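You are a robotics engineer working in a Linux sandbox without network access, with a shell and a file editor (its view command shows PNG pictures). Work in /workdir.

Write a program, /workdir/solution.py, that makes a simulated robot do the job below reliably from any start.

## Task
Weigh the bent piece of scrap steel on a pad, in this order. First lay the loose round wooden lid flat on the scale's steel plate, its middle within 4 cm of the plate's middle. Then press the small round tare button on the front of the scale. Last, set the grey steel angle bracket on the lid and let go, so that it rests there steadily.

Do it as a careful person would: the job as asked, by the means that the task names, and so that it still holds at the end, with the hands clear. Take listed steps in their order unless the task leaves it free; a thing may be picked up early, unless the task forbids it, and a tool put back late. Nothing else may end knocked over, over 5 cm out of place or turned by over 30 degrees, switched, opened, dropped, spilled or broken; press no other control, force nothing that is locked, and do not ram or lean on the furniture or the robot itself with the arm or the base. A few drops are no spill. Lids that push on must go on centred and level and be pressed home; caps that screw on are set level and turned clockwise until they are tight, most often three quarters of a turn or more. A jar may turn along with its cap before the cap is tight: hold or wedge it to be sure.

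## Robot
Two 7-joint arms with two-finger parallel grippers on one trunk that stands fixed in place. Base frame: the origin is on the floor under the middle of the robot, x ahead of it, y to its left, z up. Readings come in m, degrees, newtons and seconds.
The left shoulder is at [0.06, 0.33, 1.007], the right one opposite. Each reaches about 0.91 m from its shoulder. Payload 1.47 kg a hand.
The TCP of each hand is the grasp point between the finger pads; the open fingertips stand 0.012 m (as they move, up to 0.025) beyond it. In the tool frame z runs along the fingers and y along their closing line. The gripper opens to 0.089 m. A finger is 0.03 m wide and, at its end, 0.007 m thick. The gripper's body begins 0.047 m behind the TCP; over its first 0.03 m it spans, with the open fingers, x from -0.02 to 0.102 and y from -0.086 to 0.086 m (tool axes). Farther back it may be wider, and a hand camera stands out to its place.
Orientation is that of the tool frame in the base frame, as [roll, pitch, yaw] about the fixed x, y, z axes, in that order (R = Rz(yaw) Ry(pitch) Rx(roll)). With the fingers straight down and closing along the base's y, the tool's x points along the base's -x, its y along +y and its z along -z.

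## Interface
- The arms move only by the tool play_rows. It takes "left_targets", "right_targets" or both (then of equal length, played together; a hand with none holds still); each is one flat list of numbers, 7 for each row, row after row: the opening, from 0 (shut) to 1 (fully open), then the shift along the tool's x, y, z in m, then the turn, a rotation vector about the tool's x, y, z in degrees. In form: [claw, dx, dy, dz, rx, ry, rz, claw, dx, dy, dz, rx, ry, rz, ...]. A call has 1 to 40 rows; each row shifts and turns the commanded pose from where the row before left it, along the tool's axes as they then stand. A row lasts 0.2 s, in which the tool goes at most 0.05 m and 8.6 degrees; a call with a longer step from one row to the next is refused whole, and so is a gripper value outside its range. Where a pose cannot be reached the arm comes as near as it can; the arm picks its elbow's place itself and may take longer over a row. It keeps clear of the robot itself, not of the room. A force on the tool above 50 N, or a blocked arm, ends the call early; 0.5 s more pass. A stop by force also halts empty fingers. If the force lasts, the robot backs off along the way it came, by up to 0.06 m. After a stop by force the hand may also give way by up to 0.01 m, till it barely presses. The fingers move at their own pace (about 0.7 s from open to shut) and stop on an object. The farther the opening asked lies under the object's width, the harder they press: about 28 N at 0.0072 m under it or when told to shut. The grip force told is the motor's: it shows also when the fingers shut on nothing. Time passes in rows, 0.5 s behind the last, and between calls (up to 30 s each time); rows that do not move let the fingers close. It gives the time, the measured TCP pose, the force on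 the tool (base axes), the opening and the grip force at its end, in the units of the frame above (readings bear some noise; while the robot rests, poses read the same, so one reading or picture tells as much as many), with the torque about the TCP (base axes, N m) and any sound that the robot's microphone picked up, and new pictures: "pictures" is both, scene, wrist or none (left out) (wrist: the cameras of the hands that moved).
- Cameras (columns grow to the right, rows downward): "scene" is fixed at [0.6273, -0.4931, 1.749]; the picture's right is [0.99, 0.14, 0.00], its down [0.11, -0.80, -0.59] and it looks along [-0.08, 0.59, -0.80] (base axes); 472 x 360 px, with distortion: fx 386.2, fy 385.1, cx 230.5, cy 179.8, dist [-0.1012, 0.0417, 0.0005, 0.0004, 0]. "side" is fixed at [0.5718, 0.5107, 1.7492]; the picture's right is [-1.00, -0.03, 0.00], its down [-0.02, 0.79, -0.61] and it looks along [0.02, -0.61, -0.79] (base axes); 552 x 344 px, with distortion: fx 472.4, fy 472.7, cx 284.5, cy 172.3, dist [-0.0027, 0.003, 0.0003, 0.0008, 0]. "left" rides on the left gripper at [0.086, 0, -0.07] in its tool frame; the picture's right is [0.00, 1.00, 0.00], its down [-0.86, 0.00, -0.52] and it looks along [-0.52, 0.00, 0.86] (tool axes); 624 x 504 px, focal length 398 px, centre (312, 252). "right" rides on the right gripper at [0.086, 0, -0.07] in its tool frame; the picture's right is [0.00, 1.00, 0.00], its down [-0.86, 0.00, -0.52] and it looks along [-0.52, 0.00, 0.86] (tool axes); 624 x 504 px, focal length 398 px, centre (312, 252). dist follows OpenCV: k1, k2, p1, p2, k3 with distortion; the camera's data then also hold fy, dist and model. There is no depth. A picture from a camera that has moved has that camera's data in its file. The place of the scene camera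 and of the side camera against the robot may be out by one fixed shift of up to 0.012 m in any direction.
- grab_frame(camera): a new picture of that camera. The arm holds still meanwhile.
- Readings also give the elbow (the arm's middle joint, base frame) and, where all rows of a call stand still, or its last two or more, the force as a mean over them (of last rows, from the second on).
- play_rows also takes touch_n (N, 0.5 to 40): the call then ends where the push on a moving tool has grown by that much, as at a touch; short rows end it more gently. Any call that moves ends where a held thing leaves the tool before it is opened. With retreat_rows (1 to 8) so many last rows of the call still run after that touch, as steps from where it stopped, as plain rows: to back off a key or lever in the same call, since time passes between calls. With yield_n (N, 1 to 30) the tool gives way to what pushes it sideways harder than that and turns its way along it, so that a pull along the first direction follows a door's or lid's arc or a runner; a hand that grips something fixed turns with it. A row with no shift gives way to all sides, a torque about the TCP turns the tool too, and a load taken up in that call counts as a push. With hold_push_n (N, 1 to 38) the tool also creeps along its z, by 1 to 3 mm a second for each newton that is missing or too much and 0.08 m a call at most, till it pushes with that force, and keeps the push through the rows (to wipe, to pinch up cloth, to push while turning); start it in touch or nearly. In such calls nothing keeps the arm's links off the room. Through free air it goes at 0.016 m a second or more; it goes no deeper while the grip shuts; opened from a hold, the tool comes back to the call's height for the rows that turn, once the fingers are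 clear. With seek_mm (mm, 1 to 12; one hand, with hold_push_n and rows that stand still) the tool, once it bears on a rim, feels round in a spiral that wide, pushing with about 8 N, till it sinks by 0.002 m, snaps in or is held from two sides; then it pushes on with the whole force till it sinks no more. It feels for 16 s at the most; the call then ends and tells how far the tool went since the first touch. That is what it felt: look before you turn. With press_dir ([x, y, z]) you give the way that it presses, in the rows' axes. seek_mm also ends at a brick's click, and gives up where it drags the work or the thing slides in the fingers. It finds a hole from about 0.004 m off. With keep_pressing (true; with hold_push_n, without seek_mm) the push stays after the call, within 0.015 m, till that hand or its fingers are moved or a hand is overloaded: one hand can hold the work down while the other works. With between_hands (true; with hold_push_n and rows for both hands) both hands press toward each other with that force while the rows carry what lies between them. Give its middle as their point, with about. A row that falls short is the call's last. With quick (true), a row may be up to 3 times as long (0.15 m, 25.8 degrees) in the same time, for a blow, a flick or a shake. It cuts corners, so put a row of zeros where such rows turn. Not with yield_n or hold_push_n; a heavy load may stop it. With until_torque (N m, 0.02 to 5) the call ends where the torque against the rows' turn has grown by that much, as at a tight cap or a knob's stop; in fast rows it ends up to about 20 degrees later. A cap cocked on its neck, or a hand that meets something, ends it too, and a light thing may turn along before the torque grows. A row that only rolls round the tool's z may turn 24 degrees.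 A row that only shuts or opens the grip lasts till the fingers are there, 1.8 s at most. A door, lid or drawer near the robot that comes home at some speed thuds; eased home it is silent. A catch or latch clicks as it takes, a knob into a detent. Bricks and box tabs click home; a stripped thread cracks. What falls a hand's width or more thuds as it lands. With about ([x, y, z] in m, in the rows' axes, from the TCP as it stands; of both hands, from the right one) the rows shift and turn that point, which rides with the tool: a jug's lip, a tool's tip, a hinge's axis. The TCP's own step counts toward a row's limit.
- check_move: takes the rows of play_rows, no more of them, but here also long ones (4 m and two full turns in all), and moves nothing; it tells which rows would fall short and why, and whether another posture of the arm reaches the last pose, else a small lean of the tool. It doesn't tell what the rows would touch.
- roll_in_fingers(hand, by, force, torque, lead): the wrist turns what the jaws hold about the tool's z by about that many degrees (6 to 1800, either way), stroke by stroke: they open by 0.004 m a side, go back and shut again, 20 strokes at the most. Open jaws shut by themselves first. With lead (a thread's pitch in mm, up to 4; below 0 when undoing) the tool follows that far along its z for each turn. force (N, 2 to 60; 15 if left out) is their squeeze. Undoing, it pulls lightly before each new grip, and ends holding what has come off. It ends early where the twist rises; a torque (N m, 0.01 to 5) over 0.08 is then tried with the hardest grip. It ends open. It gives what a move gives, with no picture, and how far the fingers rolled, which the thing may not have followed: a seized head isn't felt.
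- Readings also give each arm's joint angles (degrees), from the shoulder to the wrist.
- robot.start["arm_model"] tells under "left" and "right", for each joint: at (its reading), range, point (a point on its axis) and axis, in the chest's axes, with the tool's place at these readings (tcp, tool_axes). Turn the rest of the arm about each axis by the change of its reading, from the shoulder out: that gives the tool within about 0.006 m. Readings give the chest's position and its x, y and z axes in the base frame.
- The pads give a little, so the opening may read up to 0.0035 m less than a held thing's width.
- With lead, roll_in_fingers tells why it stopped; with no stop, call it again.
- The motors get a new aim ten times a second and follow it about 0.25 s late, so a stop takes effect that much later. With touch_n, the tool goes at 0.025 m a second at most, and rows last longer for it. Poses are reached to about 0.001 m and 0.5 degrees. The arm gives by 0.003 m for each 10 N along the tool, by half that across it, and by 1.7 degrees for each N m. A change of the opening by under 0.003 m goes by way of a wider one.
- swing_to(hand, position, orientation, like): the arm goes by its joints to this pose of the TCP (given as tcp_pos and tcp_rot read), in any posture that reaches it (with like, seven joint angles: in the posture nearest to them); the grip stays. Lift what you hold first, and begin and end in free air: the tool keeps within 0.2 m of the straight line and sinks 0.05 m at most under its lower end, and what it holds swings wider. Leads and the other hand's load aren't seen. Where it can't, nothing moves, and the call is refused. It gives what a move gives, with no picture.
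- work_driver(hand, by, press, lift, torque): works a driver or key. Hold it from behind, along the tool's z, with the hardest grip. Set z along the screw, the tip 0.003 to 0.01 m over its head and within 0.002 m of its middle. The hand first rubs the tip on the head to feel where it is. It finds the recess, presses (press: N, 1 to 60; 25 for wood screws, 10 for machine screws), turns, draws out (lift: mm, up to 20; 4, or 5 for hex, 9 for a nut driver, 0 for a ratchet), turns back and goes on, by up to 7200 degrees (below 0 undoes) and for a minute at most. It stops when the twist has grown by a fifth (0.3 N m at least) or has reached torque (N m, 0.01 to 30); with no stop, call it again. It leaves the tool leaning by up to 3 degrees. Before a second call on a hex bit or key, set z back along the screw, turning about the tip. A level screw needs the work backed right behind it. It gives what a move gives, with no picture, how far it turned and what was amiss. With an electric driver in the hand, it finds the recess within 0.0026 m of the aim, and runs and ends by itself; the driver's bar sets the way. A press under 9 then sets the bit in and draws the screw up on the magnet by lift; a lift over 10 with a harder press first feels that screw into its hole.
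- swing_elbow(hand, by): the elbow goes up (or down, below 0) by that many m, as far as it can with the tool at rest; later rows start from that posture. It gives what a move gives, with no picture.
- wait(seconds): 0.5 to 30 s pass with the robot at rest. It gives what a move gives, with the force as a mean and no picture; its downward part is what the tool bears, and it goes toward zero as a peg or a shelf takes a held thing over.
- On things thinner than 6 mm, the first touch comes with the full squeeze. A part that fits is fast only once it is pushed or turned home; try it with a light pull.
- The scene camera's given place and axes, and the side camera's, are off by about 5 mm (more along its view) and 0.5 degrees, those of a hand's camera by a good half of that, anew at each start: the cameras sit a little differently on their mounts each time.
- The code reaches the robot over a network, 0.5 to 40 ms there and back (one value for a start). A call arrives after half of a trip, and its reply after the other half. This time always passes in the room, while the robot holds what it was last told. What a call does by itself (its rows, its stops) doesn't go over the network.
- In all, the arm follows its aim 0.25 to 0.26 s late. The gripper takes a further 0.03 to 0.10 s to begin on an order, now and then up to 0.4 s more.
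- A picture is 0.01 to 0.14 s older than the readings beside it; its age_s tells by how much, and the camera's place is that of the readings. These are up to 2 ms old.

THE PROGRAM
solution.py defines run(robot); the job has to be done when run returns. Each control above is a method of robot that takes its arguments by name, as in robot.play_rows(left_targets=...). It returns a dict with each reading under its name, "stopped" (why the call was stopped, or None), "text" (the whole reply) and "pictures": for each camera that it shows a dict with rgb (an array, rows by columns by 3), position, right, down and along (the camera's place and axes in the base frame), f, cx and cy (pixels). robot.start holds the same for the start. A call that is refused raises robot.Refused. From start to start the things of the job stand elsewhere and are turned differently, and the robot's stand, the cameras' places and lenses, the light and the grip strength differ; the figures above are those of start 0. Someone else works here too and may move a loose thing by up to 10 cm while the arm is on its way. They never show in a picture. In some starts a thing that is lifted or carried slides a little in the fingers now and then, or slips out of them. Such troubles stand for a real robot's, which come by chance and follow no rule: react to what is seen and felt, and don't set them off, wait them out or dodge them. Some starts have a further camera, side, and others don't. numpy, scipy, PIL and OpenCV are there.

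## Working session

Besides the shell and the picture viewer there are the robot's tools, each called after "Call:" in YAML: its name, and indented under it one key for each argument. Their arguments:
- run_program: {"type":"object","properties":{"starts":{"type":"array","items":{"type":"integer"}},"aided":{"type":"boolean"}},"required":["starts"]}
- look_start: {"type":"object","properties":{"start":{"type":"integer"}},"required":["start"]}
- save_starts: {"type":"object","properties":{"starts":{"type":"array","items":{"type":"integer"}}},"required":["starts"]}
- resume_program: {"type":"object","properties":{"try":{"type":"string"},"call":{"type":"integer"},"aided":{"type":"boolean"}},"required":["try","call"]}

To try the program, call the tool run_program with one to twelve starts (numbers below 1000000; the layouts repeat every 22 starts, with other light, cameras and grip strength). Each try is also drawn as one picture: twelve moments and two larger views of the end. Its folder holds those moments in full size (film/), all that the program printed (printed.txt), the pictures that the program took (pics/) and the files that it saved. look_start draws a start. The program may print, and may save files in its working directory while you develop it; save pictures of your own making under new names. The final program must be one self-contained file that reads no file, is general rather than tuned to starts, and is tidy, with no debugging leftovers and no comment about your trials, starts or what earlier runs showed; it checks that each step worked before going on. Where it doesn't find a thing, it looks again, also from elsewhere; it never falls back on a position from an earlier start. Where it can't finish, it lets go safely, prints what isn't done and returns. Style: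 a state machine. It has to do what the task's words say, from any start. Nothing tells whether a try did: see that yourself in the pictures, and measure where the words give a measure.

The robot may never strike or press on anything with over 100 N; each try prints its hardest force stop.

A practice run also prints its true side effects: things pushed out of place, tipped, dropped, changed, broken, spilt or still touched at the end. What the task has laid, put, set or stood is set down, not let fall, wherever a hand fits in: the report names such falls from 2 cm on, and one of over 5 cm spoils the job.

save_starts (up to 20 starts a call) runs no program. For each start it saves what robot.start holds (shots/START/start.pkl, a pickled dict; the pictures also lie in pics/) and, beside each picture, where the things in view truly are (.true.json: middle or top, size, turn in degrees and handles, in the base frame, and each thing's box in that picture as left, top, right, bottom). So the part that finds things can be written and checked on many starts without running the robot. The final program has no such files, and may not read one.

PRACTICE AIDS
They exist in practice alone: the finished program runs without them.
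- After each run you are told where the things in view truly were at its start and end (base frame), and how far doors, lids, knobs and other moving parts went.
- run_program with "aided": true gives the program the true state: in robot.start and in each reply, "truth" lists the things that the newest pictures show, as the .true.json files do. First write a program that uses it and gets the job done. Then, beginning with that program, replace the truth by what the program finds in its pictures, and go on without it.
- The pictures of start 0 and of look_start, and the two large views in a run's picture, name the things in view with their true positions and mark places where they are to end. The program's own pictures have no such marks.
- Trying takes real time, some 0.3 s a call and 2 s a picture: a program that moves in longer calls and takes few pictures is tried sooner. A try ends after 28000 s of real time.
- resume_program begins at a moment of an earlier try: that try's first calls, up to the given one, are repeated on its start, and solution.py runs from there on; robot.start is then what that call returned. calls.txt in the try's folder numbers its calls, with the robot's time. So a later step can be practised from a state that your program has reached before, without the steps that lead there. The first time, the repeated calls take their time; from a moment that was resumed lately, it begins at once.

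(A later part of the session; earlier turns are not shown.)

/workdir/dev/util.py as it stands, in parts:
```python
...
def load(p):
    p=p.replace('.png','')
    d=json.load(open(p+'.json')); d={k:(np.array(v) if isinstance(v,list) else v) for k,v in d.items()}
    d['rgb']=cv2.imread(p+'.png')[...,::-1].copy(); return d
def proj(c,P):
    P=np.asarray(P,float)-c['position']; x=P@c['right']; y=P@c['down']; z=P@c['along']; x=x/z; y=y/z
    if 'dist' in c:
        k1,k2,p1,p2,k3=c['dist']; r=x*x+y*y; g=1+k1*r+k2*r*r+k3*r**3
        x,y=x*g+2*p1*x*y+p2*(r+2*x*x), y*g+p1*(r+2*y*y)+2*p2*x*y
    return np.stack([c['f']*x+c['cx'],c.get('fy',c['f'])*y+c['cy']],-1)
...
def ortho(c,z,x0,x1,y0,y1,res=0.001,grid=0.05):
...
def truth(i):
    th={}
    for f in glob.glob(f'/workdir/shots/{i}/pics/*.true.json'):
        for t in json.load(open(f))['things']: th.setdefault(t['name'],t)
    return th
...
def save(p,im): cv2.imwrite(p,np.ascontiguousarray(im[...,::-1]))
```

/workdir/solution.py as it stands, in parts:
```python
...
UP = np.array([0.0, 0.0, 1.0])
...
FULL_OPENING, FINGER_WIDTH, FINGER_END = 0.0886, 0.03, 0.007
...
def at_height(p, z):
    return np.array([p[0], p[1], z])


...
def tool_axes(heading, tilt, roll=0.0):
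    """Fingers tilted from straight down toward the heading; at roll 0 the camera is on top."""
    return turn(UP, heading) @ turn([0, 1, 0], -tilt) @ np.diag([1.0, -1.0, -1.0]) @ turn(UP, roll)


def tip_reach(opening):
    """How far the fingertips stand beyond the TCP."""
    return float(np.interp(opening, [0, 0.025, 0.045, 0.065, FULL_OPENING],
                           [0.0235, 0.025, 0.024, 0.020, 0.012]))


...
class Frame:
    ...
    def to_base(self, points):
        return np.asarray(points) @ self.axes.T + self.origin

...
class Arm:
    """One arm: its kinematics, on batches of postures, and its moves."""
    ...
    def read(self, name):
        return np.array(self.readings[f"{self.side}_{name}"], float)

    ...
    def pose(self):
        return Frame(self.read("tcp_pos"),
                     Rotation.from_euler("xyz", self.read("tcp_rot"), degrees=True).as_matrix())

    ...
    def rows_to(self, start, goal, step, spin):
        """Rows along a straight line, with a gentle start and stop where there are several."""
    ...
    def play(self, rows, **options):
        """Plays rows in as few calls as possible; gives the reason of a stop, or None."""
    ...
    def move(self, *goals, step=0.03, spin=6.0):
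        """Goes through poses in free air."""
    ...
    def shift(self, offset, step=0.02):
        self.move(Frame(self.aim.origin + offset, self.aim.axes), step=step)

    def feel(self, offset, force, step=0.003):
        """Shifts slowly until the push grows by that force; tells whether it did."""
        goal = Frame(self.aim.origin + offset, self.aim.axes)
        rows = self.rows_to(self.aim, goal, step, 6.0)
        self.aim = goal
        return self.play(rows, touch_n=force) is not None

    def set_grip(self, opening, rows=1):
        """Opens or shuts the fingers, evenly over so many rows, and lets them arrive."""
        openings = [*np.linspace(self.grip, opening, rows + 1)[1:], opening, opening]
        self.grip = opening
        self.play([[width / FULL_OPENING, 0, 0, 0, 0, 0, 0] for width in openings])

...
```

View /workdir/dev/m.png

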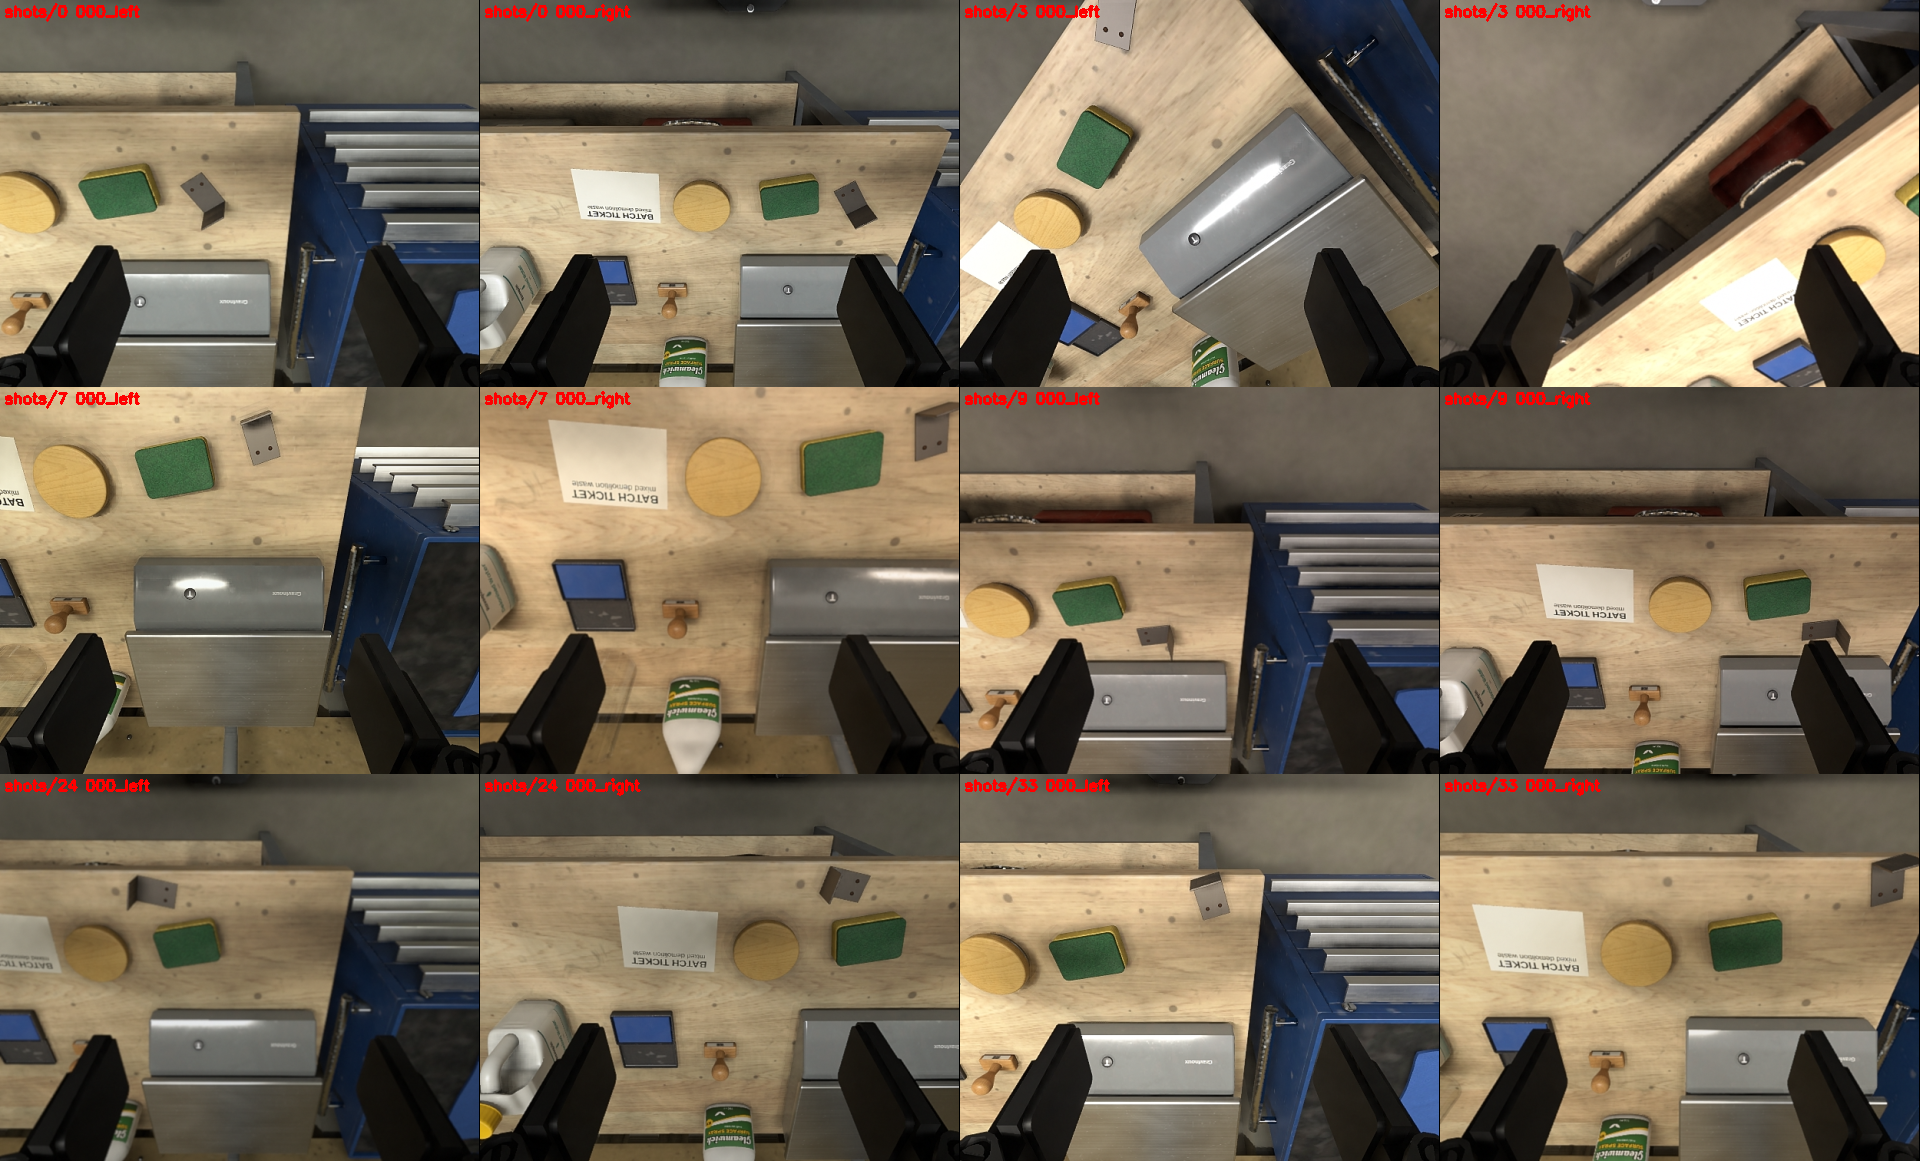

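```bash
cd /workdir; cat > dev/e6.py <<'E'
def tr(rd,name):
    for t in rd.get('truth',[]):
        if t['name']==name and t.get('size',[0.1])[0]>0.055: return t
def run(robot):
    rd=dict(robot.start)
    arms=[Arm(robot,h,rd) for h in('left','right')]
    a=arms[1]
    lid=np.array(tr(rd,'lid')['centre'])
    ax=tool_axes(180,0)
    def show(tag):
        rd.update(robot.grab_frame(camera='right'))
        t=tr(rd,'lid'); print(tag,a.pose.origin,a.read('wrist_force'),rd['stopped'],t and (t['centre'],t['yaw'],t['tilt']))
    for o,f,d in ((0.0,4,(-0.04,0,0)),(0.03,4,(0.04,0,0)),(0.03,8,(0.04,0.0,0)),(0.03,2,(-0.04,0.0,0))):
        a.grip=o
        a.move(Frame(at_height(lid,0.925+0.012+tip_reach(o)),ax)); a.set_grip(o); show('above')
        print(a.feel(-UP*0.02,2)); show('touch')
        goal=Frame(a.aim.origin+d,ax)
        print(a.play([[o/FULL_OPENING,0,0,0,0,0,0]]*4+a.rows_to(a.aim,goal,0.004,6),hold_push_n=f)); a.aim=a.pose; show('dragged')
        a.shift(UP*0.03); show('up')
        lid=np.array(tr(rd,'lid')['centre'])
E
cat dev/parts/*.py dev/e6.py > solution.py
```

```text
(no output)
```

Call:
run_program:
  starts: [0]
  aided: true

```text
start 0: the program ran to its end; ended at 40 s after 36 calls; force stops 0; side effects: none; picture: runs/009_start0/film.png
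truly, at the start (base frame, m): lid middle [0.51, -0.15, 0.913], turned 90.0 degrees; sample scale pan top [0.83, 0.07, 1.005], turned -90.0 degrees; sample scale tare button middle [0.666, 0.01, 0.964], slid to -0.0 (shut 0.0, open 0.002); steel angle bracket middle [0.502, 0.115, 0.922], turned 34.0 degrees; sponge middle [0.49, 0.0, 0.916]
truly, at the end (base frame, m): lid middle [0.515, -0.148, 0.913], turned 90.0 degrees; sample scale pan top [0.83, 0.07, 1.005], turned -90.0 degrees; sample scale tare button middle [0.666, 0.01, 0.964], slid to -0.0 (shut 0.0, open 0.002); steel angle bracket middle [0.502, 0.115, 0.922], turned 34.0 degrees; sponge middle [0.49, 0.0, 0.916]; batch ticket middle [0.5, -0.3, 0.9], turned -94.0 degrees; left sample bench drawer middle [0.578, -0.171, 0.778], slid to 0.0 (shut 0.0, open 0.415); rubber stamp middle [0.73, -0.22, 0.939], turned -90.0 degrees; ink pad middle [0.71, -0.36, 0.908], turned -90.0 degrees; sample scale middle [0.81, 0.07, 1.11], turned -90.0 degrees; deionised water jug middle [0.67, -0.54, 0.999], turned -180.0 degrees; spray bottle middle [0.93, -0.2, 1.035], turned -90.0 degrees; lid middle [0.67, -0.54, 1.09], turned -180.0 degrees; spray bottle trigger middle [0.93, -0.163, 1.125], turned to -0.0 degrees (shut 0.0, open 20.0)
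truly, parts that move: sample scale tare button slides from 0 (shut) to 2 (open) mm: -0 at the start, -0 to -0 on the way, -0 at the end; left sample bench drawer slides from 0 (shut) to 415 (open) mm: 0 at the start, 0 to 0 on the way, 0 at the end; spray bottle trigger turns from 0 (shut) to 20 (open) degrees: -0 at the start, -0 to -0 on the way, -0 at the end
above [ 0.5091 -0.15    0.9605] [-0.1  0.8  0.2] None ([0.51, -0.15, 0.913], 90.0, 0)
True
touch [ 0.5102 -0.1495  0.95  ] [0.3 0.2 0.8] None ([0.51, -0.15, 0.913], 90.0, 0)
None
dragged [ 0.4715 -0.15    0.9498] [ 2.  -0.2  5.2] None ([0.475, -0.15, 0.913], 90.0, 0)
up [ 0.4695 -0.1499  0.978 ] [ 0.6  0.1 -0.1] None ([0.474, -0.15, 0.913], 90.0, 0)
above [ 0.4724 -0.1502  0.9593] [-1.1 -0.3  0.1] None ([0.474, -0.15, 0.913], 90.0, 0)
True
touch [ 0.4727 -0.1506  0.9504] [-0.5  0.5  0.2] None ([0.474, -0.15, 0.913], 90.0, 0)
None
dragged [ 0.5113 -0.15    0.9502] [-2.3  0.   4.4] None ([0.509, -0.149, 0.913], 90.0, 0)
up [ 0.5133 -0.1509  0.9794] [-0.2 -1.   0.2] None ([0.509, -0.149, 0.913], 90.0, 0)
above [ 0.5112 -0.1495  0.9614] [ 0.3  0.1 -0.4] None ([0.509, -0.149, 0.913], 90.0, 0)
True
touch [ 0.5113 -0.1492  0.9503] [-0.2 -0.3  0.6] None ([0.51, -0.149, 0.913], 90.0, 0)
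None
dragged [ 0.5502 -0.1485  0.9501] [-1.3  0.9  8.9] None ([0.548, -0.148, 0.913], 90.0, 0)
up [ 0.5499 -0.1496  0.9751] [-0.3 -0.3 -0.2] None ([0.548, -0.148, 0.913], 90.0, 0)
above [ 0.5476 -0.1489  0.958 ] [-0.6  0.   0.4] None ([0.548, -0.148, 0.913], 90.0, 0)
True
touch [ 0.5481 -0.1488  0.9503] [0.5 0.  0.3] None ([0.548, -0.148, 0.913], 90.0, 0)
None
dragged [ 0.5076 -0.1492  0.9503] [ 1.7 -0.2  2.3] None ([0.515, -0.148, 0.913], 90.0, 0)
up [ 0.508  -0.1494  0.9798] [ 0.1 -0.5 -0.9] None ([0.515, -0.148, 0.913], 90.0, 0)
```

```bash
cd /workdir; cat > dev/e6.py <<'E'
def tr(rd,name):
    for t in rd.get('truth',[]):
        if t['name']==name and t.get('size',[0.1])[0]>0.055: return t
def run(robot):
    rd=dict(robot.start)
    arms=[Arm(robot,h,rd) for h in('left','right')]
    a=arms[1]
    lid=np.array(tr(rd,'lid')['centre'])
    def show(tag):
        rd.update(robot.grab_frame(camera='right'))
        t=tr(rd,'lid'); print(tag,rd['t'],a.pose.origin,a.read('wrist_force'),rd['stopped'],t and (t['centre'],t['yaw'],t['tilt']))
    for o,f,d,tilt in ((0.0,6,(0.06,0,0),-45),(0.0,6,(-0.06,0,0),-45),(0.03,6,(0.06,0.0,0),-55),(0.03,6,(-0.06,0.02,0),-30)):
        ax=tool_axes(180,tilt)
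        a.grip=o
        tip=np.array([FINGER_WIDTH/2*np.sign(-ax[2,0]),0,tip_reach(o)])
        a.move(Frame(at_height(lid,0.925+0.04)-ax@tip,ax));a.move(Frame(at_height(lid,0.925+0.012)-ax@tip,ax)); a.set_grip(o); show('above')
        print(a.feel(-UP*0.02,2)); show('touch'); print('tip',a.pose.to_base(tip))
        goal=Frame(a.aim.origin+d,ax)
        print(a.play([[o/FULL_OPENING,0,0,0,0,0,0]]*4+a.rows_to(a.aim,goal,0.006,6),hold_push_n=f,press_dir=(ax.T@-UP).tolist())); print(rd['text'][-300:]); a.aim=a.pose; show('dragged')
        a.shift(UP*0.03); show('up')
        lid=np.array(tr(rd,'lid')['centre'])
E
cat dev/parts/*.py dev/e6.py > solution.py
```

```text
(no output)
```

Call:
run_program:
  starts: [0]
  aided: true

```text
start 0: the program ran to its end; ended at 43 s after 40 calls; force stops 0; side effects: none; picture: runs/010_start0/film.png
truly, at the start (base frame, m): lid middle [0.51, -0.15, 0.913], turned 90.0 degrees; sample scale pan top [0.83, 0.07, 1.005], turned -90.0 degrees; sample scale tare button middle [0.666, 0.01, 0.964], slid to -0.0 (shut 0.0, open 0.002); steel angle bracket middle [0.502, 0.115, 0.922], turned 34.0 degrees; sponge middle [0.49, 0.0, 0.916]
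truly, at the end (base frame, m): lid middle [0.511, -0.127, 0.913], turned 89.0 degrees; sample scale pan top [0.83, 0.07, 1.005], turned -90.0 degrees; sample scale tare button middle [0.666, 0.01, 0.964], slid to -0.0 (shut 0.0, open 0.002); steel angle bracket middle [0.502, 0.115, 0.922], turned 34.0 degrees; sponge middle [0.49, 0.0, 0.916]; batch ticket middle [0.5, -0.3, 0.9], turned -94.0 degrees; left sample bench drawer middle [0.578, -0.171, 0.778], slid to 0.0 (shut 0.0, open 0.415); rubber stamp middle [0.73, -0.22, 0.939], turned -90.0 degrees; ink pad middle [0.71, -0.36, 0.908], turned -90.0 degrees; sample scale middle [0.81, 0.07, 1.11], turned -90.0 degrees; spray bottle middle [0.93, -0.2, 1.035], turned -90.0 degrees; deionised water jug middle [0.67, -0.54, 0.999], turned -180.0 degrees; spray bottle trigger middle [0.93, -0.163, 1.125], turned to -0.0 degrees (shut 0.0, open 20.0)
truly, parts that move: sample scale tare button slides from 0 (shut) to 2 (open) mm: -0 at the start, -0 to -0 on the way, -0 at the end; left sample bench drawer slides from 0 (shut) to 415 (open) mm: 0 at the start, 0 to 0 on the way, 0 at the end; spray bottle trigger turns from 0 (shut) to 20 (open) degrees: -0 at the start, -0 to -0 on the way, -0 at the end
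n about the tool's z of: [260.0, -80.0]
chest position: [-0.0002, 0.0, 1.0071]
chest axes: [[1.0, 0.0, 0.0002], [0.0, 1.0, 0.0], [-0.0002, 0.0, 1.0]]
dragged 12.0 [ 0.5637 -0.1492  0.953 ] [-3.1 -0.3  6.3] None ([0.568, -0.148, 0.913], 90.0, 0)
up 13.3 [ 0.5644 -0.1503  0.9813] [ 0.1  0.6 -0.2] None ([0.568, -0.148, 0.913], 90.0, 0)
above 15.9 [ 0.563  -0.151   0.9611] [ 0.6  0.1 -0.3] None ([0.568, -0.148, 0.913], 90.0, 0)
True
touch 17.6 [ 0.5632 -0.1489  0.9532] [-0.3 -0.3 -0.7] None ([0.568, -0.148, 0.913], 90.0, 0)
tip [ 0.56906777 -0.14888976  0.92594529]
None
ng: 0.0
right_grasp_force: 22.1
right_joint angles: [10.7, -12.9, 9.8, 145.9, -75.2, 13.2, -88.7]
right_elbow: [0.0399, -0.3235, 1.3047]
right joints allow a turn about the tool's z of: [360.0, -80.0]
chest position: [-0.0, 0.0, 1.0071]
chest axes: [[1.0, 0.0, 0.0], [0.0, 1.0, 0.0], [0.0, 0.0, 1.0]]
dragged 21.4 [ 0.5051 -0.1492  0.953 ] [ 2.4 -1.1  4.9] None ([0.511, -0.148, 0.913], 90.0, 0)
up 22.7 [ 0.5038 -0.1485  0.9793] [ 0.3  0.8 -0.7] None ([0.511, -0.148, 0.913], 90.0, 0)
above 25.9 [ 0.4988 -0.1475  0.9603] [-0.7 -0.1  0.2] None ([0.511, -0.148, 0.913], 90.0, 0)
True
touch 27.5 [ 0.4981 -0.1471  0.952 ] [-1.   0.1 -0.6] None ([0.511, -0.148, 0.913], 90.0, 0)
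tip [ 0.50958504 -0.14703986  0.92543587]
None
ght_grasp_force: 0.3
right_joint angles: [6.6, -3.2, 13.8, 135.8, -110.0, 17.3, -56.5]
right_elbow: [0.0923, -0.3164, 1.3013]
right joints allow a turn about the tool's z of: [230.0, -120.0]
chest position: [-0.0002, 0.0, 1.0071]
chest axes: [[1.0, 0.0, 0.0002], [0.0, 1.0, 0.0], [-0.0002, 0.0, 1.0]]
dragged 31.4 [ 0.5576 -0.1463  0.9519] [-3.5 -0.3  7.2] None ([0.57, -0.147, 0.913], 89.0, 0)
up 32.8 [ 0.5578 -0.1469  0.9775] [ 0.6  0.5 -0.4] None ([0.57, -0.147, 0.913], 89.0, 0)
above 36.5 [ 0.5713 -0.148   0.9625] [0.1 0.  0.7] None ([0.57, -0.147, 0.913], 89.0, 0)
True
touch 38.1 [ 0.5716 -0.147   0.9545] [ 0.6 -0.8  0.7] None ([0.57, -0.147, 0.913], 89.0, 0)
tip [ 0.57083296 -0.14704052  0.92556952]
None
ight_grasp_force: 0.2
right_joint angles: [16.6, -8.5, 9.7, 138.5, -28.3, 24.9, -130.3]
right_elbow: [0.0646, -0.3185, 1.3025]
right joints allow a turn about the tool's z of: [360.0, -50.0]
chest position: [-0.0001, 0.0, 1.0071]
chest axes: [[1.0, 0.0, 0.0001], [0.0, 1.0, 0.0], [-0.0001, 0.0, 1.0]]
dragged 42.1 [ 0.5132 -0.1269  0.9541] [ 0.8 -0.7  6.7] None ([0.512, -0.127, 0.913], 90.0, 0)
up 43.4 [ 0.5108 -0.127   0.9788] [ 0.2  0.4 -0.8] None ([0.511, -0.127, 0.913], 89.0, 0)
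```

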